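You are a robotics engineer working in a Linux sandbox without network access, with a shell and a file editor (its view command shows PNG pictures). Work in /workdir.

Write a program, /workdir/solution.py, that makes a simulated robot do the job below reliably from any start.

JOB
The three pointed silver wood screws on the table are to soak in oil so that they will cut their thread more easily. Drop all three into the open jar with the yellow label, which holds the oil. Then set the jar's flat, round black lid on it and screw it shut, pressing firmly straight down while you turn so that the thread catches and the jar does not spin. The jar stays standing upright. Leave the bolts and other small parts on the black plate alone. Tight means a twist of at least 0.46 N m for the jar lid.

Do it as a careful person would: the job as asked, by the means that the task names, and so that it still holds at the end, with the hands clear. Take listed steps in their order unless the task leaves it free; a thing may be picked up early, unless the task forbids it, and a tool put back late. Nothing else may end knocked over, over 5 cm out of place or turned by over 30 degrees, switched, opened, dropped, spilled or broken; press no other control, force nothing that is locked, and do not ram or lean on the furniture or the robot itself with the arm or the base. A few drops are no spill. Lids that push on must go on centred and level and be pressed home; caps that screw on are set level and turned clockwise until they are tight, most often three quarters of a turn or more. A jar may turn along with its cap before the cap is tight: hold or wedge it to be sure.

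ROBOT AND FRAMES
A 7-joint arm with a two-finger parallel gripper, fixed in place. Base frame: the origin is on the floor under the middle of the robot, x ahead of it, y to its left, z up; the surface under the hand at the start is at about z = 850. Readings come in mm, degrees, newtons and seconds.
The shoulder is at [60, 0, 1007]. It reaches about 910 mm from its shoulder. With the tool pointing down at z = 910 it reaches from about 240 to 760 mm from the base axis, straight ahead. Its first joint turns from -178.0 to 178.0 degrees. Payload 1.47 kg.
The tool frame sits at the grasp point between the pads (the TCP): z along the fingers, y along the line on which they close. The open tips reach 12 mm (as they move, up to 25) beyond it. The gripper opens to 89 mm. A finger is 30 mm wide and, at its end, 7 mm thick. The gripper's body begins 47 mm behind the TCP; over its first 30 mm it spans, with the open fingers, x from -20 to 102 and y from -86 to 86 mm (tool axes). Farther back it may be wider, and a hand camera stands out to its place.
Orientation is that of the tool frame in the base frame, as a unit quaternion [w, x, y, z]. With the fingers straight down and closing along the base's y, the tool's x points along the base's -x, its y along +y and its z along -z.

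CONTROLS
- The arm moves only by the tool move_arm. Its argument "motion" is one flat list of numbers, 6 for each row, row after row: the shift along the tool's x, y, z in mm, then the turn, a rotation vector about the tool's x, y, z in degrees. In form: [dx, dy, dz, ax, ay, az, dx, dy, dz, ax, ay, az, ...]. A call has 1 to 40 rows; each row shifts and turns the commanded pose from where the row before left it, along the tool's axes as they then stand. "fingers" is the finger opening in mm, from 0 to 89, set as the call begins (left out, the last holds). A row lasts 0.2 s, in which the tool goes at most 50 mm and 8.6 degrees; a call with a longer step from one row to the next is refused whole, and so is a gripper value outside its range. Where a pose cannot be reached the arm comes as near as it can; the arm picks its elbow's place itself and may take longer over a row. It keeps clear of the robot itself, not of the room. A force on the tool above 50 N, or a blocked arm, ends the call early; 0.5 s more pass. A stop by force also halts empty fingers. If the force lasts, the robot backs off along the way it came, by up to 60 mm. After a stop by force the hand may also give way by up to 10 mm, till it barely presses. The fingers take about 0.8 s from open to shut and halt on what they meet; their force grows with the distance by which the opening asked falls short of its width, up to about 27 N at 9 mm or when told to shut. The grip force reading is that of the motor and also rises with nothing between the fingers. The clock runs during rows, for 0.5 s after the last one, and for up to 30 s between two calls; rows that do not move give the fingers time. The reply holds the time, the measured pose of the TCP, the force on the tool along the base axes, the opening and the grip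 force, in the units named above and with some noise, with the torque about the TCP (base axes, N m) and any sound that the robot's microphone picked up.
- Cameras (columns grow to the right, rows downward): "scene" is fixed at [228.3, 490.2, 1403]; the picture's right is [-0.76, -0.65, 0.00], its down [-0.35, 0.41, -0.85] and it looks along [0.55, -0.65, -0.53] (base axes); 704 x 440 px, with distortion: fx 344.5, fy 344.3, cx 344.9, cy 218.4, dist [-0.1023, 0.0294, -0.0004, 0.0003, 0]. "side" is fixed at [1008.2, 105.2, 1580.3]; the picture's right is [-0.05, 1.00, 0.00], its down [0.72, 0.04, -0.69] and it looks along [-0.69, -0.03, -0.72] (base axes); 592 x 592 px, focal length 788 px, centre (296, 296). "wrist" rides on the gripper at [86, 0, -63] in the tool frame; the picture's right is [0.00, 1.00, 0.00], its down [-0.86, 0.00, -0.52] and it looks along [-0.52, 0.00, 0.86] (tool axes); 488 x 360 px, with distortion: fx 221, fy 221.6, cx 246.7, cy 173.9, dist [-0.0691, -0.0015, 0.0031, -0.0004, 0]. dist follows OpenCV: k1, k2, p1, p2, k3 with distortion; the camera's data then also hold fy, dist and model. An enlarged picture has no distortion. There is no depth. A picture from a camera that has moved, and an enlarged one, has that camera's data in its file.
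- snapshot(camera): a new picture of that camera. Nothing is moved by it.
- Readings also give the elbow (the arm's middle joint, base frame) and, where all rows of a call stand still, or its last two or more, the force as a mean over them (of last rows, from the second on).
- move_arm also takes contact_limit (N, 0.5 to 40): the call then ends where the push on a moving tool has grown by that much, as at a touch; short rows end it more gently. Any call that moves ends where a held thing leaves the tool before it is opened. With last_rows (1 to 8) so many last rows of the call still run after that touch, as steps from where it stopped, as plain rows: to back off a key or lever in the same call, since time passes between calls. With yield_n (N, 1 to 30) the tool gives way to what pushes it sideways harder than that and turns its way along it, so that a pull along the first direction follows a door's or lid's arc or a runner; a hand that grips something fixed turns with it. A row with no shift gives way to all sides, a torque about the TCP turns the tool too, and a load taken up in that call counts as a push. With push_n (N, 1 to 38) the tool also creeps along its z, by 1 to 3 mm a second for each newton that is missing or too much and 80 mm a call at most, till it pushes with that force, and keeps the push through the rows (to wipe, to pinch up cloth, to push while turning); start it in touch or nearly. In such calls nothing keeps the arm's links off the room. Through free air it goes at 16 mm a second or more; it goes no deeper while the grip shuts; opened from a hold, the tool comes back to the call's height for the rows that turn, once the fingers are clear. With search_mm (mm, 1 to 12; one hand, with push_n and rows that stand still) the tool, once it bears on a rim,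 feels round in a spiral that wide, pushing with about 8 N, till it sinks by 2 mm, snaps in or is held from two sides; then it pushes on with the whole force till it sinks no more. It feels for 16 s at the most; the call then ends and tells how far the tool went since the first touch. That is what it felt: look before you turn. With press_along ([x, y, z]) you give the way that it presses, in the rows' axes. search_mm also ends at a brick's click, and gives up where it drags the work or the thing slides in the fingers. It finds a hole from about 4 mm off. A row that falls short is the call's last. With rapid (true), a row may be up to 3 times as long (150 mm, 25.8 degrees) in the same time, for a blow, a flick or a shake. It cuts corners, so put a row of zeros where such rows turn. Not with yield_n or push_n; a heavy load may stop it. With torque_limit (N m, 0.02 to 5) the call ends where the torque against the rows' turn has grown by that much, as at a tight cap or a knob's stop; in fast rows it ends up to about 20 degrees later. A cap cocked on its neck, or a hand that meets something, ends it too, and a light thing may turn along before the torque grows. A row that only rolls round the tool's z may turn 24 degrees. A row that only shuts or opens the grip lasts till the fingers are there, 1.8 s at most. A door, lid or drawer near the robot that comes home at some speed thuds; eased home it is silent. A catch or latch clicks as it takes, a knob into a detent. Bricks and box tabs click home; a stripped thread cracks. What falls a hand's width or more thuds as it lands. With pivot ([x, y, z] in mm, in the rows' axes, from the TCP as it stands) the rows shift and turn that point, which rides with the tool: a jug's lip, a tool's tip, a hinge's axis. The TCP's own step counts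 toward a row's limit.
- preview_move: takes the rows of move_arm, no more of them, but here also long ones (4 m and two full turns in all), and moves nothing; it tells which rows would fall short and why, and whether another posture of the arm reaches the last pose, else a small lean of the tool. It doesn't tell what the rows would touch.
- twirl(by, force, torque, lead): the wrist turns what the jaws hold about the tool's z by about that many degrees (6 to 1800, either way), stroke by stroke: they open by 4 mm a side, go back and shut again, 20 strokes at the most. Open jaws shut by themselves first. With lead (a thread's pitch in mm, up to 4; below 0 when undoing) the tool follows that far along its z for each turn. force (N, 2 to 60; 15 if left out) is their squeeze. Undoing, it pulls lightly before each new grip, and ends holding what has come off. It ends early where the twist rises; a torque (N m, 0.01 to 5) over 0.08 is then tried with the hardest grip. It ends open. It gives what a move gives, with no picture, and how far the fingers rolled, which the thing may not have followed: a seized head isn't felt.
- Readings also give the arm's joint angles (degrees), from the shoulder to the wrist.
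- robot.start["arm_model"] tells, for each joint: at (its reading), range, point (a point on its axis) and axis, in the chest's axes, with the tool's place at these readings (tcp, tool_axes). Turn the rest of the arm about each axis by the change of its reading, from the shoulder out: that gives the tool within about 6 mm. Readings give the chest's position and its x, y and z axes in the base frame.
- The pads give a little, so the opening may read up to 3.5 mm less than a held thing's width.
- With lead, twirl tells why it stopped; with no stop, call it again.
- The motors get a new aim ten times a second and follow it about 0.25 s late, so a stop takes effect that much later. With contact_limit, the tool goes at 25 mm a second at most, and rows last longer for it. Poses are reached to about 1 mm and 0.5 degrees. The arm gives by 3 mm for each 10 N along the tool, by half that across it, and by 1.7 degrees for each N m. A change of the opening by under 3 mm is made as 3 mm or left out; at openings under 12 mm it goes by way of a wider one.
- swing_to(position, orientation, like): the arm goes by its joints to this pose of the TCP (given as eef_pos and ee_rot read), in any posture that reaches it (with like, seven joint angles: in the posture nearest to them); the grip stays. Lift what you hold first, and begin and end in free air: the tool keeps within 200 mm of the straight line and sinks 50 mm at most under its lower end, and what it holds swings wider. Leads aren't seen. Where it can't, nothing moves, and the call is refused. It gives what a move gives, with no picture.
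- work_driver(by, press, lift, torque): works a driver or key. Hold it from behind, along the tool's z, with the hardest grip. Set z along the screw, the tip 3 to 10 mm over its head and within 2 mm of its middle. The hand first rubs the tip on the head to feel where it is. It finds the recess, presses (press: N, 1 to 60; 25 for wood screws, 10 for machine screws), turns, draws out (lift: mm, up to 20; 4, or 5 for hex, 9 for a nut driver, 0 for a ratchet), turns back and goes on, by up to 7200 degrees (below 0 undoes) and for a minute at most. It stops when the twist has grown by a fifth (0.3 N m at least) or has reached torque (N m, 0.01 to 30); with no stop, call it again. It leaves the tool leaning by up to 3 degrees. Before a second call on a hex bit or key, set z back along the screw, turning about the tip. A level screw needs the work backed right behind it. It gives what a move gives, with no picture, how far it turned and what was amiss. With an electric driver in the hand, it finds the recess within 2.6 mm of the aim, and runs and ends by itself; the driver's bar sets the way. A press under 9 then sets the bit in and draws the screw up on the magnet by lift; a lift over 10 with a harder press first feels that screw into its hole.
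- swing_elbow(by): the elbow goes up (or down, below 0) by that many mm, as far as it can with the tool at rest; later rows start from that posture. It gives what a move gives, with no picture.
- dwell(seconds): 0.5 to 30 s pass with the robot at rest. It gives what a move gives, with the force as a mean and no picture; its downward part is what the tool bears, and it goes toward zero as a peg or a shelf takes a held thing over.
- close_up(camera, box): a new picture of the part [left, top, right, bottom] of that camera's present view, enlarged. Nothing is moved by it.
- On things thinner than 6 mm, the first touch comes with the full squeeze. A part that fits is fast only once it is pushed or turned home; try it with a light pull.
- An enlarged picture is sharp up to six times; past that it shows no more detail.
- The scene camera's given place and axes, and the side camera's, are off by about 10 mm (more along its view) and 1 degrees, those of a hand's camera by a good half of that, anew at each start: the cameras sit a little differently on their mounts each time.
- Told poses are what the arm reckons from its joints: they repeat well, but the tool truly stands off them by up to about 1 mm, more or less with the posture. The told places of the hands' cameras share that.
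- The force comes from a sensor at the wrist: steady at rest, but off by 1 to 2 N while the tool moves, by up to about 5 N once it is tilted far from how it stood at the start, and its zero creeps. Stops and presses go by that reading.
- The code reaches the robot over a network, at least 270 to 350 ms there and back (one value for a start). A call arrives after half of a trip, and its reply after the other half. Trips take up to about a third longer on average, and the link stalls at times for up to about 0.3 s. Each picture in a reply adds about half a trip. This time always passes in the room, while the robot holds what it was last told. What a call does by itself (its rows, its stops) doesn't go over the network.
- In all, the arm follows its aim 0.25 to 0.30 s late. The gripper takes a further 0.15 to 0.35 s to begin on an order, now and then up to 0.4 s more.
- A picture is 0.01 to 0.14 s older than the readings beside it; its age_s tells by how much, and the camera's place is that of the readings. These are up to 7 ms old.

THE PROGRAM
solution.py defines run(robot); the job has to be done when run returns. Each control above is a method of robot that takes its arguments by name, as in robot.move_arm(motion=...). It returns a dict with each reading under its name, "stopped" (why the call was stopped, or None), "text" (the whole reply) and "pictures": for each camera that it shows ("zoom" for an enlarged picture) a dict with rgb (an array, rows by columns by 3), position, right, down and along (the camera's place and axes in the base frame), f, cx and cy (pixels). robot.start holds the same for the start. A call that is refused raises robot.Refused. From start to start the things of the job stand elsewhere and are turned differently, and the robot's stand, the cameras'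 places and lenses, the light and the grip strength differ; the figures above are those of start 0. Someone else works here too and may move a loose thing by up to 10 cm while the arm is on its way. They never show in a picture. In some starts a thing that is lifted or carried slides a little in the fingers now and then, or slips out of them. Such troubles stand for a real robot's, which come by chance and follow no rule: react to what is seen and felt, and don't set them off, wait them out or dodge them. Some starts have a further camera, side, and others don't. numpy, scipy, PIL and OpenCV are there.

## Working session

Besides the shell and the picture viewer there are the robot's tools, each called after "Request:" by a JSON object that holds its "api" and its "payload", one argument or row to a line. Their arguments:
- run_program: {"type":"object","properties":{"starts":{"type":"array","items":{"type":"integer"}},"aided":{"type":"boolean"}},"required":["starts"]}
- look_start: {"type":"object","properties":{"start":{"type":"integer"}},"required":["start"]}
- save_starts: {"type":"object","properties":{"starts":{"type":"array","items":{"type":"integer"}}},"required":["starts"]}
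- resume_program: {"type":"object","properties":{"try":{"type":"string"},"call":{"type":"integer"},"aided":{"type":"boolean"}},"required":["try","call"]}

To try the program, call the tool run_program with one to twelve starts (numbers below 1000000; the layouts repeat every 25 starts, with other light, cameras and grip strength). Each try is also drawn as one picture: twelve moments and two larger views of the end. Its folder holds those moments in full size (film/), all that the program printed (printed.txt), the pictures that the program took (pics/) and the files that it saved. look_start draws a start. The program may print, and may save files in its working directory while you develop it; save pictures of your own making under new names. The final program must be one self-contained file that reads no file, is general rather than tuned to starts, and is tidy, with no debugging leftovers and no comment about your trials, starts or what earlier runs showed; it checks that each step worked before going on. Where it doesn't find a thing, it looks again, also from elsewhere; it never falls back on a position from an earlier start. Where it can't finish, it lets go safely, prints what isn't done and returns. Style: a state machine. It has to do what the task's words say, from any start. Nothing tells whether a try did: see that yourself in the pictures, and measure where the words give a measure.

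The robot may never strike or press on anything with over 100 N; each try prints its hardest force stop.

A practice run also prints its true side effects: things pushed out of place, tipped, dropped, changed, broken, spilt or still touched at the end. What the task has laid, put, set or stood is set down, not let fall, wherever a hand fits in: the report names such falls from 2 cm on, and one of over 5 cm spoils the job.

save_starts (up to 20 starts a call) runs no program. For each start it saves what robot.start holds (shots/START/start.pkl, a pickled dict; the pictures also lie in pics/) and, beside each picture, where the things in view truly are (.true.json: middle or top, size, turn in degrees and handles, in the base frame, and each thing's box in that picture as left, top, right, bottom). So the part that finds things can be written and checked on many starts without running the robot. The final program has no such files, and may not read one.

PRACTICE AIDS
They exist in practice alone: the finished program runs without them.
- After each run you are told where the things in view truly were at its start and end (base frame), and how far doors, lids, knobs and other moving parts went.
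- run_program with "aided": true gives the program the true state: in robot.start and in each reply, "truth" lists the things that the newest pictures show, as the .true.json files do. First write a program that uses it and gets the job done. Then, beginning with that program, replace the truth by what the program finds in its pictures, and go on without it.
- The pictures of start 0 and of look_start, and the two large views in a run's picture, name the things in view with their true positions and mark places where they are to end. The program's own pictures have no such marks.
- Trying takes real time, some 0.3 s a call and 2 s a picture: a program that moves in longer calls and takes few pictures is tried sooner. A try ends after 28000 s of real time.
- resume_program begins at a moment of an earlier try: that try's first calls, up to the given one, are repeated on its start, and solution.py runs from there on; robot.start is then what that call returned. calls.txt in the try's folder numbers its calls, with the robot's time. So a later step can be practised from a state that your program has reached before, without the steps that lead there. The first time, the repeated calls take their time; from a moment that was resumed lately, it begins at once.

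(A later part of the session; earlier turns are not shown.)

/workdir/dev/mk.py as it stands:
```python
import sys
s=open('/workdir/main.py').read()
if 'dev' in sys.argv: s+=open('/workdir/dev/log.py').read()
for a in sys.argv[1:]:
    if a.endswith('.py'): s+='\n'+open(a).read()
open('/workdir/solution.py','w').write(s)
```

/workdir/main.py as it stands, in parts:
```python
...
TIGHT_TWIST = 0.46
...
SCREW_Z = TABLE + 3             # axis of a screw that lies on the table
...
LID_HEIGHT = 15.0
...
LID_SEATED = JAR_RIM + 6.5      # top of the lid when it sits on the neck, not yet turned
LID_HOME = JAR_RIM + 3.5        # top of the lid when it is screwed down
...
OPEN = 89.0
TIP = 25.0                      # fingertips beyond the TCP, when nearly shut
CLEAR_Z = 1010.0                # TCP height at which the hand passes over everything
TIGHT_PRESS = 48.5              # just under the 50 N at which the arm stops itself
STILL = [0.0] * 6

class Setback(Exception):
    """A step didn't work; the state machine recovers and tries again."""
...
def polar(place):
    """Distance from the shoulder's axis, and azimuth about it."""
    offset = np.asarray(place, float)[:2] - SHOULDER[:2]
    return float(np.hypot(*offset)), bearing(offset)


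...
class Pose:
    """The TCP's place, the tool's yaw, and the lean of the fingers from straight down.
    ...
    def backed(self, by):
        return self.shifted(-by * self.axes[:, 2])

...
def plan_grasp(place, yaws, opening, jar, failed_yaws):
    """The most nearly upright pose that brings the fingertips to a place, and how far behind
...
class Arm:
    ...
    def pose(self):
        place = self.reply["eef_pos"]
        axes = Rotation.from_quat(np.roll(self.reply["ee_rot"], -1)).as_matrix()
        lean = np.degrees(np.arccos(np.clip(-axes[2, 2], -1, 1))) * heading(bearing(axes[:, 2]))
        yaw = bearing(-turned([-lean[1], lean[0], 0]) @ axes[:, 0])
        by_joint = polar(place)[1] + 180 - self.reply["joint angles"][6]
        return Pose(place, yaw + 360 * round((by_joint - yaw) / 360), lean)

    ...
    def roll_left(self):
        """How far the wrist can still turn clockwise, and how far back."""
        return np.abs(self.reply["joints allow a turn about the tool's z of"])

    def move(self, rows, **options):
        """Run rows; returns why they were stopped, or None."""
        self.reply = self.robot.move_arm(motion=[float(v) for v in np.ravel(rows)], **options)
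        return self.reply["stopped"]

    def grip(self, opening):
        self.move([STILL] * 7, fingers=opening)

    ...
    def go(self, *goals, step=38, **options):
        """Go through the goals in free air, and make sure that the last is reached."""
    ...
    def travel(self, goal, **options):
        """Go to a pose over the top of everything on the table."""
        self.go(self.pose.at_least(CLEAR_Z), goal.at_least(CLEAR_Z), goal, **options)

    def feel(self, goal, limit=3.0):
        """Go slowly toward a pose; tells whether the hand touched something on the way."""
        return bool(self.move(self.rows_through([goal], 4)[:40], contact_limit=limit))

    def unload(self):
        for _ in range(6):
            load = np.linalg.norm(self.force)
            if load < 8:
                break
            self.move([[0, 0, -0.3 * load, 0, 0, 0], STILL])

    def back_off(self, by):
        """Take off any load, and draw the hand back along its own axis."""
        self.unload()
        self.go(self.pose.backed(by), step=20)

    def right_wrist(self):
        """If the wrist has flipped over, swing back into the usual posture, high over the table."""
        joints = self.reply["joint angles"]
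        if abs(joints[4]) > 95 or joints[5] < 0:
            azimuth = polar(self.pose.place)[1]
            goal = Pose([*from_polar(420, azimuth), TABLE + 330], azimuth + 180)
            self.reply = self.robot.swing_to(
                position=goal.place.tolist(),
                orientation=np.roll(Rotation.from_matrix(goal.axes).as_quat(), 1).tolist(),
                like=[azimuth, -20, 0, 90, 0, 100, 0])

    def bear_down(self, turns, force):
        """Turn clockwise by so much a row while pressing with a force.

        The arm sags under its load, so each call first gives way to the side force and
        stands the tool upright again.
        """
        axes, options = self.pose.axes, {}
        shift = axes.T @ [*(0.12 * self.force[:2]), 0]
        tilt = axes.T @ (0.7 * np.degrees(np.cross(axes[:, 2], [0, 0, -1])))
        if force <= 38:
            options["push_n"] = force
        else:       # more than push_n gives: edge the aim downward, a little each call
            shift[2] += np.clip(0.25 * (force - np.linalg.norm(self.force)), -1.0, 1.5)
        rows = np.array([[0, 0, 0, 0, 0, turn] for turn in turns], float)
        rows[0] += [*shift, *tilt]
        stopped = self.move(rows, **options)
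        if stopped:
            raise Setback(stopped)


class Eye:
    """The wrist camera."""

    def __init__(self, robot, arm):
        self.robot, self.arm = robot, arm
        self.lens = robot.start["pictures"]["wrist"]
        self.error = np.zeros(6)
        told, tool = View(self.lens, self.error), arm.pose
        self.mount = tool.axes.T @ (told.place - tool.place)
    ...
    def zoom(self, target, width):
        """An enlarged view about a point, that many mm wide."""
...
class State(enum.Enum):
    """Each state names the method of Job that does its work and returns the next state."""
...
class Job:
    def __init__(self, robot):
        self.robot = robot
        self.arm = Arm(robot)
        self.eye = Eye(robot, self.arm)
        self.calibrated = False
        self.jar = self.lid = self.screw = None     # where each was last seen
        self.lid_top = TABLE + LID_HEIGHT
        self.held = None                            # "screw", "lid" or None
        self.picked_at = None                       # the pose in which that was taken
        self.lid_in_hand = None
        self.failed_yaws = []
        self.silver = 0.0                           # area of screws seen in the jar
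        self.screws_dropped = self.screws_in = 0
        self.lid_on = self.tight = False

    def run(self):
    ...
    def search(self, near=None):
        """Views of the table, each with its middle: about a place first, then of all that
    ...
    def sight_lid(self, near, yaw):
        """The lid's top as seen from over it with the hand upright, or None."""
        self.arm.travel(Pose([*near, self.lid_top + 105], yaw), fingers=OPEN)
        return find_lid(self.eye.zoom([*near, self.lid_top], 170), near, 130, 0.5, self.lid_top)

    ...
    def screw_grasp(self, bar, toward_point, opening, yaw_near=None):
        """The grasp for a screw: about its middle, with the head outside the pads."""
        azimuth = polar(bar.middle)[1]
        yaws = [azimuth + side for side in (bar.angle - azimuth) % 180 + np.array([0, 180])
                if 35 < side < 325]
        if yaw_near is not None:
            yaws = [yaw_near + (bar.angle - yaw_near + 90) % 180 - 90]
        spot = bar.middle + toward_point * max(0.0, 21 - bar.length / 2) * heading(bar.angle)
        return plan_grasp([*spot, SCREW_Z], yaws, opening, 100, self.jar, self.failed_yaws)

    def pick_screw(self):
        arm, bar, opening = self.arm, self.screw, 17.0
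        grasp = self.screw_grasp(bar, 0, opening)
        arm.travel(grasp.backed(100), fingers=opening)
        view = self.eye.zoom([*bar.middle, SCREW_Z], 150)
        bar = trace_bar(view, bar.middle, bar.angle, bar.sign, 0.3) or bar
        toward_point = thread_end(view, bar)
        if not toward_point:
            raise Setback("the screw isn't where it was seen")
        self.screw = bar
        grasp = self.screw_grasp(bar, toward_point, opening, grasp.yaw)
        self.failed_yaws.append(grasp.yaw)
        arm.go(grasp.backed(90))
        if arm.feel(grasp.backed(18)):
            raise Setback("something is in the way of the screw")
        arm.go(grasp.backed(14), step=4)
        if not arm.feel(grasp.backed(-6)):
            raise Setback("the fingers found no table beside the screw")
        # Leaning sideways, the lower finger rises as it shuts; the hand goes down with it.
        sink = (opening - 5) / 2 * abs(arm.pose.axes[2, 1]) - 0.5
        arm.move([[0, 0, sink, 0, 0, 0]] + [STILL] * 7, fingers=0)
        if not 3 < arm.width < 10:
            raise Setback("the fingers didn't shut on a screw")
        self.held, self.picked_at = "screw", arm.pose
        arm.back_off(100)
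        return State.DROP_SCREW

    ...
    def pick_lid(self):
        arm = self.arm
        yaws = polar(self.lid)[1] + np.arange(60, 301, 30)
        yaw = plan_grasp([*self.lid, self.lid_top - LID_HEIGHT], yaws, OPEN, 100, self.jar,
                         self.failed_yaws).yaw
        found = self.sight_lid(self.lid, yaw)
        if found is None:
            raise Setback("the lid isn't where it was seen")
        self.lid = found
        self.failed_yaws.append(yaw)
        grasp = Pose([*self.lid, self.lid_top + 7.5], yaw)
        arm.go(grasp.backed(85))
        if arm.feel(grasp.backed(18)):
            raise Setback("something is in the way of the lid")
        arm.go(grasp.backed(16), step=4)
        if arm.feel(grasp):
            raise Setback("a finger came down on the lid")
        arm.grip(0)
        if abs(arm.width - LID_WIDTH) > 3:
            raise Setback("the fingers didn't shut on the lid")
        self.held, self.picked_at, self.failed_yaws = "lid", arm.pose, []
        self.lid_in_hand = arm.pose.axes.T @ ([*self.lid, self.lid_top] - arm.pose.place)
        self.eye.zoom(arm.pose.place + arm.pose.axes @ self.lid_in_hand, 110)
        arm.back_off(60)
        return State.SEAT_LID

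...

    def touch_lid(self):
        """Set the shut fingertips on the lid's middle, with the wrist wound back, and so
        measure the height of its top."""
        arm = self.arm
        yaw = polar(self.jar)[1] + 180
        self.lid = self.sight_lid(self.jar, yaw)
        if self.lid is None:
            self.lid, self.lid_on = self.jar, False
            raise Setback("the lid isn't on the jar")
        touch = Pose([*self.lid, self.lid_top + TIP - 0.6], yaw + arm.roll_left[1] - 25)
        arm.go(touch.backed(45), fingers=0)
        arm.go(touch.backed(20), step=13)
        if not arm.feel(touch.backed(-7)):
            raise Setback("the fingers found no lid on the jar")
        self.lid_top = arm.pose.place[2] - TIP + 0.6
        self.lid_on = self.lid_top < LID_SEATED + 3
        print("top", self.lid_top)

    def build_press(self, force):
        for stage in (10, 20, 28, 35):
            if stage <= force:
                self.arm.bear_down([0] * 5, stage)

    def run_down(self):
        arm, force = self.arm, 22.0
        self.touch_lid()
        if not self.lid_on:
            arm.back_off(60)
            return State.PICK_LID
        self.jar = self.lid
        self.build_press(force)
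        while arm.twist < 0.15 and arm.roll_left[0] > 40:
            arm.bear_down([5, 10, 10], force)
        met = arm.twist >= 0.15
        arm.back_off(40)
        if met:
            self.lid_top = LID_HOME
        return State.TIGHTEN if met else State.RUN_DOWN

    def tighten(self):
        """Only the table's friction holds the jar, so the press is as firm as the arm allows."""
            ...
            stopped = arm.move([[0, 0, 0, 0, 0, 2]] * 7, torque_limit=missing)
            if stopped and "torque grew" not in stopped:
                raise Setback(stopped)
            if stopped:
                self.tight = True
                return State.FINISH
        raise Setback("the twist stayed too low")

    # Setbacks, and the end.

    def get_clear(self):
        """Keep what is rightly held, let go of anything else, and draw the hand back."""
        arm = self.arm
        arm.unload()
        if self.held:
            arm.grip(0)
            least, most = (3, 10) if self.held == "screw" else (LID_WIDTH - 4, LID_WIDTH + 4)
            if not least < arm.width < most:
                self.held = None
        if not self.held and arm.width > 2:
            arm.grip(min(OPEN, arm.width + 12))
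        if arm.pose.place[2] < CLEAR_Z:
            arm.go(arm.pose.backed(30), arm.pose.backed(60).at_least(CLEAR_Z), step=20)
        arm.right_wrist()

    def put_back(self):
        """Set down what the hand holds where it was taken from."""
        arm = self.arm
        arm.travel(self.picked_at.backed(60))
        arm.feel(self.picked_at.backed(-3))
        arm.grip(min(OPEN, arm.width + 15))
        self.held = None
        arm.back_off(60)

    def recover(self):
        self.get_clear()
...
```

```bash
cd /workdir && python3 - <<'E'
s=open('main.py').read()
def rep(a,b,n=1):
    global s
    assert s.count(a)==n,(a,s.count(a)); s=s.replace(a,b)
def block(a,b,new):
    global s
    i=s.index(a); j=s.index(b,i); s=s[:i]+new+s[j:]
rep("TIGHT_PRESS = 48.5              # just under the 50 N at which the arm stops itself\n",
"TIPS_APART = 20.0               # opening at which the fingertips press on the lid and turn it\n"
"TIGHT_PRESS = 47.0              # short of the 50 N at which the arm stops itself\n"
"STROKE = 23.7                   # about the most that the wrist turns in a row\n")
block("    def bear_down(self, turns, force):","class Eye:",'''    def brace(self):
        """Swing the elbow out to the side, where the arm gives least under a downward press."""
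        for _ in range(6):
            if abs(self.reply["joint angles"][2]) < 70:
                self.reply = self.robot.swing_elbow(by=-18)

    def bear_down(self, force, turns=(0, 0)):
        """Edge the press toward a force, then turn clockwise by so much a row.

        The arm sags under its load, so it also gives way to the side force and stands the
        tool upright again.
        """
        axes = self.pose.axes
        shift = axes.T @ [*(0.12 * self.force[:2]), 0]
        tilt = axes.T @ (0.7 * np.degrees(np.cross(axes[:, 2], [0, 0, -1])))
        if self.width < TIPS_APART + 3:     # splayed fingers add to the press as they come back
            shift[2] += np.clip(0.35 * (force - np.linalg.norm(self.force)), -2, 6)
        stopped = self.move([[*shift, *tilt]] + [[0, 0, 0, 0, 0, turn] for turn in turns])
        if stopped:
            raise Setback(stopped)
        if abs(self.width - TIPS_APART) > 14:
            raise Setback("the fingers gave way under the press")

    def build_press(self, force):
        for _ in range(16):
            self.bear_down(force)
            if self.force[2] > force - 2.5:
                return
        raise Setback("the press didn't build up")


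''')
rep('''        return plan_grasp([*spot, SCREW_Z], yaws, opening, 100, self.jar, self.failed_yaws)''',
'''        return plan_grasp([*spot, SCREW_Z], yaws, opening, self.jar, self.failed_yaws)''')
rep('''        grasp = self.screw_grasp(bar, 0, opening)
        arm.travel(grasp.backed(100), fingers=opening)''','''        grasp, hover = self.screw_grasp(bar, 0, opening)
        arm.travel(grasp.backed(hover), fingers=opening)''')
rep('''        grasp = self.screw_grasp(bar, toward_point, opening, grasp.yaw)
        self.failed_yaws.append(grasp.yaw)
        arm.go(grasp.backed(90))''','''        grasp, hover = self.screw_grasp(bar, toward_point, opening, grasp.yaw)
        self.failed_yaws.append(grasp.yaw)
        arm.go(grasp.backed(0.9 * hover))''')
rep('''        arm.back_off(100)
        return State.DROP_SCREW''','''        arm.back_off(hover)
        return State.DROP_SCREW''')
rep('''        yaw = plan_grasp([*self.lid, self.lid_top - LID_HEIGHT], yaws, OPEN, 100, self.jar,
                         self.failed_yaws).yaw''','''        yaw = plan_grasp([*self.lid, self.lid_top - LID_HEIGHT], yaws, OPEN, self.jar,
                         self.failed_yaws)[0].yaw''')
rep('''        self.eye.zoom(arm.pose.place + arm.pose.axes @ self.lid_in_hand, 110)
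''','',2)
block("    def touch_lid(self):","    # Setbacks, and the end.",'''    def touch_lid(self):
        """Set the fingertips on the lid's middle, with the wrist wound back, and so measure
        the height of its top."""
        arm = self.arm
        yaw = polar(self.jar)[1] + 180
        self.lid = self.sight_lid(self.jar, yaw)
        if self.lid is None:
            self.lid, self.lid_on = self.jar, False
            raise Setback("the lid isn't on the jar")
        touch = Pose([*self.lid, self.lid_top + TIP], yaw + arm.roll_left[1] - 25)
        arm.go(touch.backed(45), fingers=TIPS_APART)
        arm.brace()
        arm.go(touch.backed(20), step=13)
        if not arm.feel(touch.backed(-7)):
            raise Setback("the fingers found no lid on the jar")
        self.lid_top = arm.pose.place[2] - TIP
        self.lid_on = self.lid_top < LID_SEATED + 3
        if self.lid_on:
            self.jar = self.lid
        print("top", self.lid_top)

    def run_down(self):
        """Turn the lid until it bears on the rim, pressing harder at each new try."""
        arm = self.arm
        self.touch_lid()
        if not self.lid_on:
            arm.let_go()
            return State.PICK_LID
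        force = next(self.run_down_presses, 36.0)
        arm.build_press(force)
        while arm.twist < 0.15:
            if arm.roll_left[0] < 40:
                raise Setback("the lid still turns freely")
            arm.bear_down(force, [10, 12, 10])
        arm.let_go()
        self.lid_top = LID_HOME
        return State.TIGHTEN

    def tighten(self):
        """Only the table's friction and its own inertia hold the jar against the twist, so the
        press is firm and each stroke starts briskly from rest."""
        arm = self.arm
        self.touch_lid()
        arm.build_press(TIGHT_PRESS)
        strokes = 0
        while arm.roll_left[0] > STROKE + 15:
            strokes += arm.force[2] > TIGHT_PRESS - 3
            if strokes <= 7:
                arm.bear_down(TIGHT_PRESS, [0, STROKE, 0])
                continue
            arm.bear_down(TIGHT_PRESS)
            missing = max(0.02, TIGHT_TWIST + 0.01 - arm.twist)
            stopped = arm.move([[0, 0, 0, 0, 0, STROKE], STILL], torque_limit=missing)
            if stopped and "torque grew" not in stopped:
                raise Setback(stopped)
            if stopped:
                self.tight = True
                return State.FINISH
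        raise Setback("the twist stayed too low")

''')
rep('''    def right_wrist(self):''','''    def let_go(self):
        """Take off any load, part the fingers, and draw the hand back."""
        self.unload()
        self.grip(min(OPEN, self.width + 15))
        self.back_off(50)

    def right_wrist(self):''')
rep('''        arm.grip(min(OPEN, arm.width + 15))
        self.held = None
        arm.back_off(60)

    def recover''','''        self.held = None
        arm.let_go()

    def recover''')
rep('''        if self.held:
            return State.DROP_SCREW if self.held == "screw" else State.SEAT_LID
''','''        if self.held == "screw":
            return State.DROP_SCREW
        if self.held:       # the lid may have shifted in the fingers, so it is taken anew
            self.put_back()
''')
rep('''        self.lid_on = self.tight = False
''','''        self.run_down_presses = iter([24.0, 30.0])
        self.lid_on = self.tight = False
''')
open('main.py','w').write(s)
E
python3 dev/mk.py dev; python3 -m pyflakes main.py 2>/dev/null
```

```text
(no output)
```

Request:
{"api": "run_program", "payload": {
  "starts": [3,6,7,9,12,0],
  "aided": true
}}

```text
start 3: the program ran to its end; ended at 560 s after 287 calls; force stops 1, the hardest at 50 N; side effects: none; picture: runs/047_start3/film.png
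truly, at the start (base frame, mm): wood screw middle [344.0, 98.0, 854.0], turned -152.0 degrees; ink jar middle [620.0, 179.0, 895.0], turned 118.0 degrees; wood screw middle [715.0, 152.0, 854.0], turned -89.0 degrees; wood screw middle [486.0, 90.0, 854.0], turned -162.0 degrees; jar lid middle [403.0, 163.0, 857.0], turned -45.0 degrees
truly, at the end (base frame, mm): wood screw middle [627.0, 164.0, 857.0], turned 81.0 degrees; ink jar middle [616.0, 167.0, 895.0], turned -48.0 degrees; wood screw middle [612.0, 172.0, 857.0], turned 98.0 degrees; wood screw middle [601.0, 149.0, 857.0], turned -41.0 degrees; jar lid middle [616.0, 167.0, 936.0], turned -114.0 degrees; cloth tape roll middle [792.0, 205.0, 874.0], turned -45.0 degrees; cardboard spacer middle [762.0, 72.0, 852.0], turned -37.0 degrees; short tape strip middle [513.0, 330.0, 855.0], its own corners [[468.0, 363.0, 851.0], [541.0, 283.0, 866.0], [559.0, 298.0, 863.0], [485.0, 379.0, 852.0]], 100% lying open; short tape strip middle [543.0, 360.0, 852.0], its own corners [[491.0, 382.0, 852.0], [580.0, 319.0, 860.0], [594.0, 338.0, 857.0], [505.0, 402.0, 852.0]], 100% lying open; cardboard spacer middle [723.0, -15.0, 852.0], turned -51.0 degrees; cardboard spacer middle [804.0, 34.0, 852.0], turned -20.0 degrees; long tape strip middle [426.0, 335.0, 857.0], its own corners [[308.0, 412.0, 860.0], [511.0, 227.0, 883.0], [544.0, 260.0, 874.0], [341.0, 447.0, 864.0]], 100% lying open; release paper middle [460.0, 368.0, 859.0], its own corners [[289.0, 411.0, 863.0], [513.0, 208.0, 893.0], [631.0, 326.0, 862.0], [407.0, 530.0, 887.0]], 100% lying open; cardboard spacer middle [766.0, -51.0, 852.0], turned -33.0 degrees; ink spatula middle [626.0, 456.0, 857.0], turned 127.0 degrees; short tape strip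 middle [415.0, 422.0, 854.0], its own corners [[365.0, 446.0, 861.0], [451.0, 379.0, 852.0], [466.0, 398.0, 851.0], [380.0, 464.0, 865.0]], 100% lying open
misfit 0.22152512160009522 [ 1.74 -1.17  1.9  -0.51  0.11  0.17]
PICK_SCREW: the fingers didn't shut on a screw
silver 0.0
silver 205.75
silver 485.5
silver 686.5
sunk 8.89976461693675
top 946.7
top 944.2
TIGHTEN: stopped in row 2: the force on the tool passed its limit at 50 N (the readings are from after the stop); the commanded pose is now the measured one
top 943.9
top 944.2
TIGHTEN: the twist stayed too low
top 944.0
top 943.9
Done: the screws are in the oil and the lid is tight.

start 6: the program ran to its end; ended at 294 s after 153 calls; force stops 0; side effects: none; picture: runs/047_start6/film.png
truly, at the start (base frame, mm): wood screw middle [367.0, 49.0, 854.0], turned 102.0 degrees; ink jar middle [718.0, 39.0, 895.0], turned 83.0 degrees; wood screw middle [478.0, -107.0, 853.0], turned -5.0 degrees; wood screw middle [571.0, 41.0, 854.0], turned 32.0 degrees; jar lid middle [509.0, 127.0, 857.0], turned -45.0 degrees; long tape strip middle [532.0, 300.0, 857.0], its own corners [[414.0, 377.0, 860.0], [617.0, 192.0, 883.0], [650.0, 225.0, 874.0], [447.0, 411.0, 864.0]], 100% lying open
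truly, at the end (base frame, mm): wood screw middle [726.0, 30.0, 857.0], turned 34.0 degrees; ink jar middle [719.0, 41.0, 895.0], turned -136.0 degrees; wood screw middle [718.0, 45.0, 857.0], turned -139.0 degrees; wood screw middle [702.0, 42.0, 857.0], turned -135.0 degrees; jar lid middle [719.0, 41.0, 936.0], turned -172.0 degrees; cardboard spacer middle [829.0, -51.0, 852.0], turned -51.0 degrees; cardboard spacer middle [868.0, 37.0, 852.0], turned -37.0 degrees; cardboard spacer middle [872.0, -87.0, 852.0], turned -33.0 degrees; cardboard spacer middle [910.0, -2.0, 852.0], turned -20.0 degrees; cloth tape roll middle [898.0, 170.0, 874.0], turned -45.0 degrees; short tape strip middle [619.0, 295.0, 855.0], its own corners [[574.0, 327.0, 851.0], [647.0, 248.0, 866.0], [665.0, 263.0, 863.0], [591.0, 343.0, 852.0]], 100% lying open; short tape strip middle [649.0, 325.0, 852.0], its own corners [[597.0, 347.0, 852.0], [686.0, 284.0, 860.0], [700.0, 302.0, 857.0], [611.0, 366.0, 852.0]], 100% lying open; long tape strip middle [532.0, 300.0, 857.0], its own corners [[414.0, 377.0, 860.0], [617.0, 192.0, 883.0], [650.0, 225.0, 874.0], [447.0, 411.0, 864.0]], 100% lying open; release paper middle [566.0, 333.0, 859.0], its own corners [[395.0, 375.0, 863.0], [619.0, 172.0, 893.0], [737.0, 291.0, 862.0], [513.0, 494.0, 887.0]], 100% lying open; ink spatula middle [732.0, 421.0, 857.0], turned 127.0 degrees; short tape strip middle [521.0, 387.0, 854.0], its own corners [[471.0, 411.0, 861.0], [557.0, 344.0, 852.0], [572.0, 363.0, 851.0], [486.0, 429.0, 865.0]], 100% lying open
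misfit 0.36928153609845876 [ 0.08  3.62  5.51 -0.09 -0.16  0.44]
silver 210.75
silver 477.5
silver 721.0
sunk 8.598991557778163
top 946.7
top 944.1
Done: the screws are in the oil and the lid is tight.

start 7: the program ran to its end; ended at 416 s after 213 calls; force stops 1, the hardest at 50 N; side effects: none; picture: runs/047_start7/film.png
truly, at the start (base frame, mm): wood screw middle [456.0, 255.0, 854.0], turned -44.0 degrees; ink jar middle [676.0, 70.0, 895.0], turned -100.0 degrees; wood screw middle [596.0, -107.0, 854.0], turned -118.0 degrees; wood screw middle [747.0, -259.0, 854.0], turned -85.0 degrees
truly, at the end (base frame, mm): wood screw middle [681.0, 71.0, 857.0], turned 113.0 degrees; ink jar middle [676.0, 66.0, 895.0], turned -49.0 degrees; wood screw middle [689.0, 73.0, 857.0], turned 117.0 degrees; wood screw middle [667.0, 61.0, 857.0], turned 119.0 degrees; jar lid middle [676.0, 66.0, 936.0], turned 90.0 degrees; cardboard spacer middle [758.0, 20.0, 852.0], turned -51.0 degrees; cardboard spacer middle [798.0, 108.0, 852.0], turned -37.0 degrees; cardboard spacer middle [801.0, -16.0, 852.0], turned -33.0 degrees; cardboard spacer middle [839.0, 69.0, 852.0], turned -20.0 degrees; cloth tape roll middle [827.0, 241.0, 874.0], turned -45.0 degrees; short tape strip middle [549.0, 366.0, 855.0], its own corners [[503.0, 398.0, 851.0], [576.0, 318.0, 866.0], [594.0, 334.0, 863.0], [521.0, 414.0, 852.0]], 100% lying open; short tape strip middle [578.0, 395.0, 852.0], its own corners [[527.0, 418.0, 852.0], [615.0, 354.0, 860.0], [630.0, 373.0, 857.0], [541.0, 437.0, 852.0]], 100% lying open; long tape strip middle [462.0, 371.0, 857.0], its own corners [[343.0, 447.0, 860.0], [546.0, 262.0, 883.0], [580.0, 296.0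, 874.0], [376.0, 482.0, 864.0]], 100% lying open; battery charger middle [994.0, 291.0, 879.0], turned -59.0 degrees; release paper middle [495.0, 404.0, 859.0], its own corners [[324.0, 446.0, 863.0], [548.0, 243.0, 893.0], [666.0, 361.0, 862.0], [442.0, 565.0, 887.0]], 100% lying open
misfit 0.25988434953033873 [ 3.57  5.05  6.84 -0.08 -0.05 -0.4 ]
PICK_SCREW: the fingers didn't shut on a screw
silver 0.0
silver 228.75
silver 541.75
silver 844.5
sunk 8.400411525143
top 947.4
top 944.6
TIGHTEN: stopped in row 4: the force on the tool passed its limit at 50 N (the readings are from after the stop); the commanded pose is now the measured one
top 944.6
top 944.7
Done: the screws are in the oil and the lid is tight.

start 9: the program ran to its end; ended at 360 s after 193 calls; force stops 0; side effects: none; picture: runs/047_start9/film.png
truly, at the start (base frame, mm): wood screw middle [341.0, 9.0, 854.0], turned 28.0 degrees; ink jar middle [616.0, 158.0, 895.0], turned 68.0 degrees; wood screw middle [727.0, 46.0, 854.0], turned 11.0 degrees; wood screw middle [736.0, -358.0, 854.0], turned -92.0 degrees; jar lid middle [403.0, 92.0, 857.0], turned -45.0 degrees; long tape strip middle [426.0, 265.0, 857.0], its own corners [[308.0, 341.0, 860.0], [511.0, 156.0, 883.0], [544.0, 189.0, 874.0], [341.0, 376.0, 864.0]], 100% lying open; release paper middle [460.0, 298.0, 859.0], its own corners [[289.0, 340.0, 863.0], [513.0, 137.0, 893.0], [631.0, 255.0, 862.0], [407.0, 459.0, 887.0]], 100% lying open; short tape strip middle [513.0, 260.0, 855.0], its own corners [[468.0, 292.0, 851.0], [541.0, 212.0, 866.0], [559.0, 228.0, 863.0], [485.0, 308.0, 852.0]], 100% lying open; short tape strip middle [415.0, 351.0, 854.0], its own corners [[365.0, 375.0,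 861.0], [451.0, 308.0, 852.0], [466.0, 327.0, 851.0], [380.0, 394.0, 865.0]], 100% lying open; short tape strip middle [543.0, 289.0, 852.0], its own corners [[491.0, 312.0, 852.0], [580.0, 248.0, 860.0], [594.0, 267.0, 857.0], [505.0, 331.0, 852.0]], 100% lying open; short tape strip middle [445.0, 381.0, 856.0], its own corners [[399.0, 411.0, 868.0], [473.0, 333.0, 851.0], [491.0, 349.0, 851.0], [417.0, 427.0, 871.0]], 100% lying open
truly, at the end (base frame, mm): wood screw middle [620.0, 154.0, 857.0], turned 14.0 degrees; ink jar middle [621.0, 160.0, 895.0], turned -170.0 degrees; wood screw middle [616.0, 172.0, 857.0], turned -158.0 degrees; wood screw middle [620.0, 163.0, 857.0], turned -160.0 degrees; jar lid middle [621.0, 160.0, 936.0], turned -176.0 degrees; cloth tape roll middle [792.0, 135.0, 874.0], turned -45.0 degrees; short tape strip middle [513.0, 260.0, 855.0], its own corners [[468.0, 292.0, 851.0], [541.0, 212.0, 866.0], [559.0, 228.0, 863.0], [485.0, 308.0, 852.0]], 100% lying open; short tape strip middle [543.0, 289.0, 852.0], its own corners [[491.0, 312.0, 852.0], [580.0, 248.0, 860.0], [594.0, 267.0, 857.0], [505.0, 331.0, 852.0]], 100% lying open; release paper middle [460.0, 298.0, 859.0], its own corners [[289.0, 340.0, 863.0], [513.0, 137.0, 893.0], [631.0, 255.0, 862.0], [407.0, 459.0, 887.0]], 100% lying open; ink spatula middle [626.0, 386.0, 857.0], turned 127.0 degrees; cardboard spacer middle [762.0, 2.0, 852.0], turned -37.0 degrees; long tape strip middle [426.0, 265.0, 857.0], its own corners [[308.0, 341.0, 860.0], [511.0, 156.0, 883.0], [544.0, 189.0, 874.0], [341.0, 376.0, 864.0]], 100% lying open; cardboard spacer middle [723.0, -86.0, 852.0], turned -51.0 degrees; cardboard spacer middle [804.0, -37.0, 852.0], turned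 -20.0 degrees; short tape strip middle [445.0, 381.0, 856.0], its own corners [[399.0, 411.0, 868.0], [473.0, 333.0, 851.0], [491.0, 349.0, 851.0], [417.0, 427.0, 871.0]], 100% lying open; short tape strip middle [415.0, 351.0, 854.0], its own corners [[365.0, 375.0, 861.0], [451.0, 308.0, 852.0], [466.0, 327.0, 851.0], [380.0, 394.0, 865.0]], 100% lying open
misfit 0.31459267916842504 [-6.77  7.63 -0.36  0.09 -0.24  0.07]
PICK_SCREW: the fingers didn't shut on a screw
silver 0.0
silver 282.25
silver 601.75
silver 702.75
sunk 8.50046844989538
top 946.6
top 943.8
Done: the screws are in the oil and the lid is tight.

start 12: the program ran to its end; ended at 559 s after 295 calls; force stops 0; side effects: none; picture: runs/047_start12/film.png
truly, at the start (base frame, mm): wood screw middle [93.0, 444.0, 854.0], turned 93.0 degrees; ink jar middle [413.0, 549.0, 895.0], turned 82.0 degrees; wood screw middle [410.0, 260.0, 854.0], turned 55.0 degrees; wood screw middle [559.0, 335.0, 854.0], turned -54.0 degrees
truly, at the end (base frame, mm): wood screw middle [410.0, 542.0, 857.0], turned -136.0 degrees; ink jar middle [412.0, 541.0, 895.0], turned -153.0 degrees; wood screw middle [402.0, 548.0, 857.0], turned -130.0 degrees; wood screw middle [425.0, 530.0, 857.0], turned -97.0 degrees; jar lid middle [412.0, 541.0, 936.0], turned 147.0 degrees; cardboard spacer middle [475.0, 444.0, 852.0], turned -51.0 degrees; cardboard spacer middle [515.0, 532.0, 852.0], turned -37.0 degrees; cardboard spacer middle [556.0, 493.0, 852.0], turned -20.0 degrees; cardboard spacer middle [518.0, 408.0, 852.0], turned -33.0 degrees; cloth tape roll middle [544.0, 665.0, 874.0], turned -45.0 degrees; short tape strip middle [266.0, 790.0, 855.0], its own corners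 [[220.0, 822.0, 851.0], [293.0, 742.0, 866.0], [311.0, 758.0, 863.0], [238.0, 838.0, 852.0]], 100% lying open; short tape strip middle [295.0, 819.0, 852.0], its own corners [[244.0, 842.0, 852.0], [332.0, 778.0, 860.0], [347.0, 797.0, 857.0], [258.0, 861.0, 852.0]], 100% lying open; long tape strip middle [179.0, 795.0, 857.0], its own corners [[60.0, 872.0, 860.0], [263.0, 686.0, 883.0], [297.0, 720.0, 874.0], [93.0, 906.0, 864.0]], 100% lying open; battery charger middle [711.0, 715.0, 879.0], turned -59.0 degrees; release paper middle [212.0, 828.0, 859.0], its own corners [[41.0, 870.0, 863.0], [265.0, 667.0, 893.0], [383.0, 785.0, 862.0], [159.0, 989.0, 887.0]], 100% lying open; ink spatula middle [378.0, 916.0, 857.0], turned 127.0 degrees
misfit 0.2510806281882607 [-3.94  1.59 -3.88  0.07  0.43  0.16]
silver 263.5
silver 493.75
PICK_SCREW: stopped in row 5: the held thing left the tool; the commanded pose is now the measured one
silver 496.25
silver 770.5
sunk 4.899787417138327
top 946.9
RUN_DOWN: stopped in row 1: the held thing left the tool; the commanded pose is now the measured one
top 944.5
top 944.0
TIGHTEN: the twist stayed too low
top 944.0
top 943.9
Done: the screws are in the oil and the lid is tight.

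start 0: the program ran to its end; ended at 362 s after 168 calls; force stops 0; side effects: none; picture: runs/047_start0/film.png
truly, at the start (base frame, mm): wood screw middle [618.0, -42.0, 854.0], turned -128.0 degrees; ink jar middle [604.0, 194.0, 895.0], turned 85.0 degrees; wood screw middle [448.0, 118.0, 854.0], turned 28.0 degrees; wood screw middle [612.0, 78.0, 854.0], turned -138.0 degrees; jar lid middle [368.0, 127.0, 857.0], turned -45.0 degrees
truly, at the end (base frame, mm): wood screw middle [609.0, 198.0, 857.0], turned -131.0 degrees; ink jar middle [611.0, 192.0, 895.0], turned -107.0 degrees; wood screw middle [615.0, 190.0, 861.0], turned -98.0 degrees; wood screw middle [596.0, 205.0, 857.0], turned -128.0 degrees; jar lid middle [611.0, 192.0, 936.0], turned -132.0 degrees; cloth tape roll middle [757.0, 170.0, 874.0], turned -45.0 degrees; short tape strip middle [478.0, 295.0, 855.0], its own corners [[432.0, 327.0, 851.0], [505.0, 247.0, 866.0], [523.0, 263.0, 863.0], [450.0, 343.0, 852.0]], 100% lying open; short tape strip middle [508.0, 324.0, 852.0], its own corners [[456.0, 347.0, 852.0], [545.0, 283.0, 860.0], [559.0, 302.0, 857.0], [470.0, 366.0, 852.0]], 100% lying open; cardboard spacer middle [727.0, 37.0, 852.0], turned -37.0 degrees; ink spatula middle [590.0, 421.0, 857.0], turned 127.0 degrees; release paper middle [424.0, 333.0, 859.0], its own corners [[254.0, 375.0, 863.0], [478.0, 172.0, 893.0], [595.0, 291.0, 862.0], [372.0, 494.0, 887.0]], 100% lying open; long tape strip middle [391.0, 300.0, 857.0], its own corners [[273.0, 377.0, 860.0], [476.0, 192.0, 883.0], [509.0, 225.0, 874.0], [306.0, 411.0, 864.0]], 100% lying open; cardboard spacer middle [769.0, -2.0, 852.0], turned -20.0 degrees; cardboard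 spacer middle [687.0, -51.0, 852.0], turned -51.0 degrees; battery charger middle [924.0, 220.0, 879.0], turned -59.0 degrees; short tape strip middle [410.0, 416.0, 856.0], its own corners [[364.0, 447.0, 868.0], [438.0, 368.0, 851.0], [456.0, 385.0, 851.0], [382.0, 462.0, 871.0]], 100% lying open
misfit 0.2680607997176739 [ 3.71  3.18 -2.78 -0.42 -0.55 -0.25]
PICK_SCREW: the fingers didn't shut on a screw
silver 0.0
silver 269.25
silver 456.0
silver 637.5
sunk 8.000936977916012
top 947.2
top 944.5
Done: the screws are in the oil and the lid is tight.
```

```bash
cd /workdir; cat > dev/tl.py <<'E'
import sys,re,glob
for d in sorted(glob.glob(f'/workdir/runs/{sys.argv[1]}_*')):
    print('==',d[-12:]); line=[]
    for l in open(d+'/log.txt'):
        if 'touch_lid/sight_lid/zoom' in l:
            j=re.search(r'jar \[[^]]*\] y(-?\d+)',l); k=re.search(r'lid \[[^]]*\] y(-?\d+)',l)
            if line: print('   ',' '.join(line)); line=[]
            print(l.split()[0],l.split()[1].split('/')[0],'rel',(int(k[1])-int(j[1])+180)%360-180 if j and k else None)
        elif re.search(r'(tighten|run_down)/(build_press/)?(bear_down/)?move',l):
            F=eval(re.search(r'F (\[[^]]*\])',l)[1]); T=eval(re.search(r'T (\[[^]]*\])',l)[1]); w=re.search(r' w ([\d.]+)',l)[1]; J=eval(re.search(r'J (\[[^]]*\])',l)[1])
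            tag='b' if 'build' in l else 'V' if 'torque_limit' in l else 's' if "'motion': 4" in l else 'h'
            if l.split()[1].startswith('tighten') or len(sys.argv)>2: line.append('%s%.0f/%.2f/w%.0f%s'%(tag,F[2],T[2],float(w),'!' if 'stopped in' in l else ''))
    print('   ',' '.join(line), 'J3',J[2])
E
python3 dev/tl.py 047; for s in 3 7 9 0; do grep -E "pick_screw" runs/047_start$s/log.txt | head -9 | grep -E "zoom|feel|pick_screw/move" | cut -c1-250; grep -E "check_jar/zoom|find_screw/zoom" runs/047_start$s/log.txt | sed -n 1,6p | cut -c1-200 | tail -3; echo; done
```

```text
== s/047_start0
119 run_down rel -132
143 tighten rel -19
    b8/0.00/w20 b17/0.00/w20 b24/-0.01/w20 b33/0.00/w28 b31/0.00/w20 b39/0.00/w18 b42/-0.02/w14 b40/-0.03/w32 b44/-0.01/w18 b45/0.01/w18 s44/0.30/w18 s46/0.34/w18 s48/0.34/w18 s48/0.32/w18 s49/0.34/w18 s48/0.34/w18 s48/0.35/w18 h47/0.20/w18 V4/0.03/w16! J3 111
== /047_start12
167 run_down rel -152
187 run_down rel -15
206 tighten rel -54
    b8/0.00/w20 b16/-0.05/w20 b22/-0.03/w20 b29/-0.06/w20 b36/-0.04/w30 b37/-0.04/w19 b41/0.06/w19 b43/-0.06/w19 b44/-0.04/w19 b45/0.05/w19 s47/0.29/w19 s48/0.25/w19 s48/0.33/w19 s47/0.29/w19 s47/0.37/w19 s48/0.31/w19 s49/0.30/w19 h47/0.20/w19 V48/0.32/w19 h48/0.19/w19 V48/0.26/w19 h48/0.16/w19 V49/0.27/w19 h47/0.17/w19 V48/0.32/w19 h48/0.20/w19 V47/0.25/w19 h47/0.17/w19 V48/0.29/w19
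247 run_down rel -60
266 tighten rel -60
    b9/-0.01/w20 b16/-0.01/w20 b23/-0.03/w20 b27/-0.04/w33 b30/-0.05/w18 b37/-0.05/w19 b41/-0.04/w19 b43/0.08/w20 b44/0.04/w20 b46/0.03/w20 s47/0.30/w20 s48/0.47/w20 s48/0.29/w20 s47/0.34/w20 s48/0.30/w20 s48/0.33/w20 s47/0.33/w20 h47/0.19/w20 V49/0.26/w20 h47/0.18/w20 V48/0.33/w20 h48/0.16/w20 V4/0.02/w18! J3 96
== s/047_start3
125 run_down rel -173
149 tighten rel -59
    b9/-0.02/w20 b17/-0.02/w20 b25/-0.01/w20 b31/-0.02/w21 b39/-0.04/w24 b40/-0.03/w18 b42/-0.03/w18 b43/-0.02/w18 b45/-0.04/w18 s47/0.28/w18 s46/0.25/w18 s47/0.35/w18 s48/0.35/w18 s47/0.32/w19 s48/0.46/w18 s48/0.37/w18 h47/0.24/w18 V47/0.25/w19 h47/0.15/w19 V46/0.28/w18 h48/0.17/w19 V4/0.01/w17!
178 run_down rel -65
196 tighten rel -66
    b10/-0.02/w20 b18/-0.02/w20 b27/-0.02/w17 b34/-0.03/w18 b38/-0.02/w18 b43/-0.03/w19 b43/-0.04/w19 b44/-0.04/w19 b45/-0.04/w19 s47/0.34/w19 s47/0.36/w19 s48/0.29/w19 s46/0.31/w19 s50/0.46/w19 s48/0.44/w19 s46/0.31/w19 h46/0.18/w19 V47/0.27/w19 h48/0.16/w19 V48/0.27/w19 h47/0.15/w19 V47/0.26/w19 h47/0.15/w19 V46/0.32/w19 h47/0.19/w19 V47/0.32/w19 h48/0.18/w19 V47/0.27/w19 h47/0.17/w19 V47/0.30/w19
238 run_down rel -66
258 tighten rel -66
    b9/-0.02/w20 b18/-0.02/w20 b25/-0.02/w20 b33/-0.04/w21 b40/-0.10/w24 b40/-0.04/w19 b42/-0.05/w19 b45/-0.05/w19 s44/0.25/w19 s46/0.22/w19 s48/0.30/w19 s47/0.29/w19 s48/0.32/w19 s48/0.29/w19 s48/0.29/w19 h48/0.17/w19 V48/0.29/w19 h48/0.18/w18 V47/0.27/w18 h47/0.18/w18 V46/0.43/w18 h48/0.23/w18 V4/0.01/w16! J3 92
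== s/047_start6
102 run_down rel -141
130 tighten rel -28
    b8/0.00/w20 b16/0.02/w21 b23/0.04/w21 b32/-0.25/w19 b38/-0.11/w19 b42/0.03/w19 b44/-0.08/w19 b46/-0.06/w19 s47/0.35/w19 s45/0.43/w19 s45/0.35/w19 s46/0.34/w19 s45/0.36/w19 s47/0.35/w20 s47/0.35/w20 h46/0.29/w20 V3/0.00/w17! J3 55
== s/047_start7
125 run_down rel 34
147 tighten rel 147
    b8/0.01/w20 b16/0.00/w20 b24/-0.03/w21 b27/-0.01/w33 b29/0.01/w25 b30/0.00/w18 b36/-0.01/w18 b41/-0.01/w18 b44/-0.01/w18 b44/-0.01/w18 b46/-0.01/w18 s46/0.30/w18 s47/0.47/w18 s48/0.36/w18 s3/0.01/w16!
169 run_down rel 139
188 tighten rel 139
    b8/0.00/w20 b16/0.00/w21 b22/0.01/w20 b30/0.02/w17 b37/0.01/w18 b41/0.01/w18 b44/0.02/w18 b44/-0.01/w18 b44/0.00/w18 b46/0.00/w19 s47/0.32/w19 s47/0.35/w19 s47/0.34/w19 s48/0.49/w19 s48/0.33/w19 s48/0.31/w19 s48/0.48/w19 h48/0.25/w19 V4/0.04/w17! J3 105
== s/047_start9
139 run_down rel -112
166 tighten rel 1
    b10/0.00/w20 b19/0.01/w21 b27/0.01/w22 b37/0.03/w18 b39/0.01/w18 b44/0.02/w18 b45/0.02/w18 s46/0.31/w18 s44/0.34/w18 s45/0.30/w18 s46/0.32/w18 s45/0.30/w18 s47/0.33/w18 s45/0.32/w18 h45/0.20/w18 V44/0.30/w18 h46/0.18/w18 V46/0.30/w18 h47/0.19/w18 V3/0.02/w17! J3 32
24 pick_screw/zoom [159, 88, 324, 210] screw [344, 98, 854] y-152 t2 ; jar [620, 179, 895] y118 t0 ; screw [715, 152, 854] y-89 t2 ; screw [486, 90, 854] y-162 t3 ; lid [403, 163, 857] y-45 t0
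26 pick_screw/feel/move {'motion': 19, 'contact_limit': 3.0} t=51 [484.2, 91.1, 893.6] yaw-161 lean [-0.2, 0.1] F [-0.2, 0.1, 0.4] T [0.0, -0.04, 0.0] w 16.8 J [-114, 2, 126, 131, -2, 50, -5] 
28 pick_screw/feel/move {'motion': 6, 'contact_limit': 3.0} t=54 [484.7, 90.8, 875.4] yaw-161 lean [0.2, -0.2] F [-0.4, -0.1, 1.4] T [0.04, 0.0, 0.01] w 16.8 J [-113, 0, 125, 132, 0, 46, -7] stopped in row 6: the force on the tool changed by as much 
29 pick_screw/move {'motion': 8, 'fingers': 0} t=57 [484.7, 90.8, 875.4] yaw-161 lean [0.2, -0.2] F [0.0, 0.1, 0.4] T [-0.01, -0.01, -0.01] w 0.0 J [-113, 0, 125, 132, 0, 46, -7] 
38 pick_screw/zoom [164, 90, 327, 210] screw [344, 98, 854] y-152 t2 ; jar [620, 179, 895] y118 t0 ; screw [715, 152, 854] y-89 t2 ; screw [442, 117, 853] y-162 t30 ; lid [403, 163, 857] y-45 t0
54 check_jar/zoom [190, 66, 297, 145] screw [344, 98, 854] y-152 t2 ; jar [620, 179, 895] y118 t0 ; screw [715, 152, 854] y-89 t2 ; screw [635, 183, 857] y134 t150 ; lid [403, 163, 857] y-45 t0
57 find_screw/zoom [153, 252, 234, 312] screw [344, 98, 854] y-152 t2 ; jar [620, 179, 895] y118 t0 ; screw [715, 152, 854] y-89 t2 ; screw [635, 183, 857] y134 t150 ; lid [403, 163, 857] y-45 t0
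75 check_jar/zoom [190, 66, 297, 145] screw [615, 184, 860] y-121 t145 ; jar [620, 179, 895] y118 t0 ; screw [715, 152, 854] y-89 t2 ; screw [635, 183, 857] y133 t150 ; lid [403, 163, 857] y-45 t0

24 pick_screw/zoom [158, 82, 326, 206] screw [456, 255, 854] y-44 t2 ; jar [676, 70, 895] y-100 t0 ; screw [596, -107, 854] y-118 t2 ; screw [747, -259, 854] y-85 t3 ; lid [438, 198, 857] y-45 t0
26 pick_screw/feel/move {'motion': 19, 'contact_limit': 3.0} t=51 [595.1, -107.1, 893.9] yaw-117 lean [-0.0, 0.3] F [0.5, 0.2, 0.0] T [-0.02, 0.07, 0.0] w 16.8 J [-54, 26, 49, 104, -23, 59, -59] 
28 pick_screw/feel/move {'motion': 5, 'contact_limit': 3.0} t=54 [595.7, -107.9, 875.3] yaw-117 lean [0.2, -0.4] F [-0.4, 0.0, 0.6] T [0.0, 0.02, 0.01] w 16.8 J [-53, 27, 47, 106, -24, 56, -57] stopped in row 5: the force on the tool changed by as mu
29 pick_screw/move {'motion': 8, 'fingers': 0} t=56 [595.9, -107.0, 875.4] yaw-117 lean [0.4, -0.4] F [0.1, 0.1, -0.1] T [-0.02, 0.01, 0.0] w 0.0 J [-53, 27, 47, 106, -24, 56, -57] 
38 pick_screw/zoom [158, 81, 328, 206] screw [456, 255, 854] y-44 t2 ; jar [676, 70, 895] y-100 t0 ; screw [613, -51, 853] y-115 t30 ; screw [747, -259, 854] y-85 t3
54 check_jar/zoom [190, 59, 299, 139] screw [456, 255, 854] y-44 t2 ; jar [676, 70, 895] y-100 t0 ; screw [613, -51, 853] y-115 t30 ; screw [673, 73, 857] y58 t90 ; lid [438, 198, 857] y-45 t0
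57 find_screw/zoom [235, 112, 316, 172] screw [456, 255, 854] y-44 t2 ; jar [676, 70, 895] y-100 t0 ; screw [613, -51, 853] y-115 t30 ; screw [673, 73, 857] y58 t90 ; lid [438, 198, 857] y-45 t0
75 check_jar/zoom [189, 60, 298, 140] screw [456, 255, 854] y-44 t2 ; jar [676, 70, 895] y-100 t0 ; screw [689, 63, 857] y61 t90 ; screw [672, 74, 857] y53 t90 ; lid [438, 198, 857] y-45 t0

25 pick_screw/zoom [172, 82, 335, 202] screw [341, 9, 854] y28 t2 ; jar [616, 158, 895] y68 t0 ; screw [727, 46, 854] y11 t2 ; screw [736, -358, 854] y-92 t3 ; lid [403, 92, 857] y-45 t0
27 pick_screw/feel/move {'motion': 18, 'contact_limit': 3.0} t=50 [338.3, 8.7, 893.7] yaw-152 lean [0.4, -0.0] F [0.1, -0.1, 0.6] T [-0.01, 0.0, 0.0] w 16.8 J [5, -34, -3, 160, -2, 53, -23] 
29 pick_screw/feel/move {'motion': 6, 'contact_limit': 3.0} t=54 [337.9, 8.6, 875.3] yaw-152 lean [-0.1, 0.2] F [-0.2, -0.3, 0.8] T [0.01, -0.01, 0.01] w 16.8 J [5, -31, -4, 161, -2, 49, -24] stopped in row 6: the force on the tool changed by as much
30 pick_screw/move {'motion': 8, 'fingers': 0} t=57 [337.9, 8.6, 875.3] yaw-152 lean [0.1, 0.2] F [0.1, 0.0, 0.3] T [-0.01, 0.0, 0.01] w 0.0 J [5, -31, -4, 162, -2, 49, -24] 
39 pick_screw/zoom [173, 83, 336, 203] screw [425, -42, 853] y30 t30 ; jar [616, 158, 895] y68 t0 ; screw [727, 46, 854] y11 t2 ; screw [736, -358, 854] y-92 t3 ; lid [403, 92, 857] y-45 t0
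37 find_screw/zoom [238, 185, 319, 245] screw [425, -42, 853] y30 t30 ; jar [616, 158, 895] y68 t0 ; screw [727, 46, 854] y11 t2 ; screw [736, -358, 854] y-92 t3 ; lid [403, 92, 857] y-45 t0
55 check_jar/zoom [202, 61, 307, 138] screw [615, 160, 857] y-112 t90 ; jar [616, 158, 895] y68 t0 ; screw [727, 46, 854] y11 t2 ; screw [736, -358, 854] y-92 t3 ; lid [403, 92, 857] y-45 t0
58 find_screw/zoom [104, 125, 185, 185] screw [615, 160, 857] y-112 t90 ; jar [616, 158, 895] y68 t0 ; screw [727, 46, 854] y11 t2 ; screw [736, -358, 854] y-92 t3 ; lid [403, 92, 857] y-45 t0

26 pick_screw/zoom [162, 84, 323, 203] screw [618, -42, 854] y-128 t2 ; jar [604, 194, 895] y85 t0 ; screw [448, 118, 854] y28 t2 ; screw [612, 78, 854] y-138 t3 ; lid [368, 127, 857] y-45 t0
28 pick_screw/feel/move {'motion': 18, 'contact_limit': 3.0} t=55 [447.1, 117.7, 894.0] yaw-152 lean [-0.1, 0.2] F [0.0, -0.3, 0.3] T [0.04, 0.0, 0.0] w 16.8 J [-119, 9, 137, 137, -8, 49, -5] 
30 pick_screw/feel/move {'motion': 5, 'contact_limit': 3.0} t=58 [447.2, 117.0, 875.3] yaw-152 lean [0.0, -0.5] F [-0.1, -0.5, 1.4] T [0.07, 0.03, 0.01] w 16.8 J [-118, 6, 135, 138, -7, 46, -6] stopped in row 5: the force on the tool changed by as mu
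31 pick_screw/move {'motion': 8, 'fingers': 0} t=62 [447.2, 117.1, 875.3] yaw-152 lean [0.0, -0.5] F [0.2, -0.2, 0.3] T [0.02, 0.03, 0.0] w 0.0 J [-118, 6, 135, 138, -7, 46, -5] 
40 pick_screw/zoom [164, 85, 325, 204] screw [618, -42, 854] y-128 t2 ; jar [604, 194, 895] y85 t0 ; screw [431, 61, 853] y31 t30 ; screw [612, 78, 854] y-138 t3 ; lid [368, 127, 857] y-45 t0
56 check_jar/zoom [193, 63, 298, 140] screw [603, 193, 857] y68 t90 ; jar [604, 194, 895] y85 t0 ; screw [431, 61, 853] y31 t30 ; screw [612, 78, 854] y-138 t3 ; lid [368, 127, 857] y-45 t0
59 find_screw/zoom [166, 112, 247, 172] screw [603, 193, 857] y68 t90 ; jar [604, 194, 895] y85 t0 ; screw [431, 61, 853] y31 t30 ; screw [612, 78, 854] y-138 t3 ; lid [368, 127, 857] y-45 t0
77 check_jar/zoom [193, 64, 298, 141] screw [603, 193, 857] y68 t90 ; jar [604, 194, 895] y85 t0 ; screw [431, 61, 853] y31 t30 ; screw [613, 186, 857] y72 t90 ; lid [368, 127, 857] y-45 t0
```

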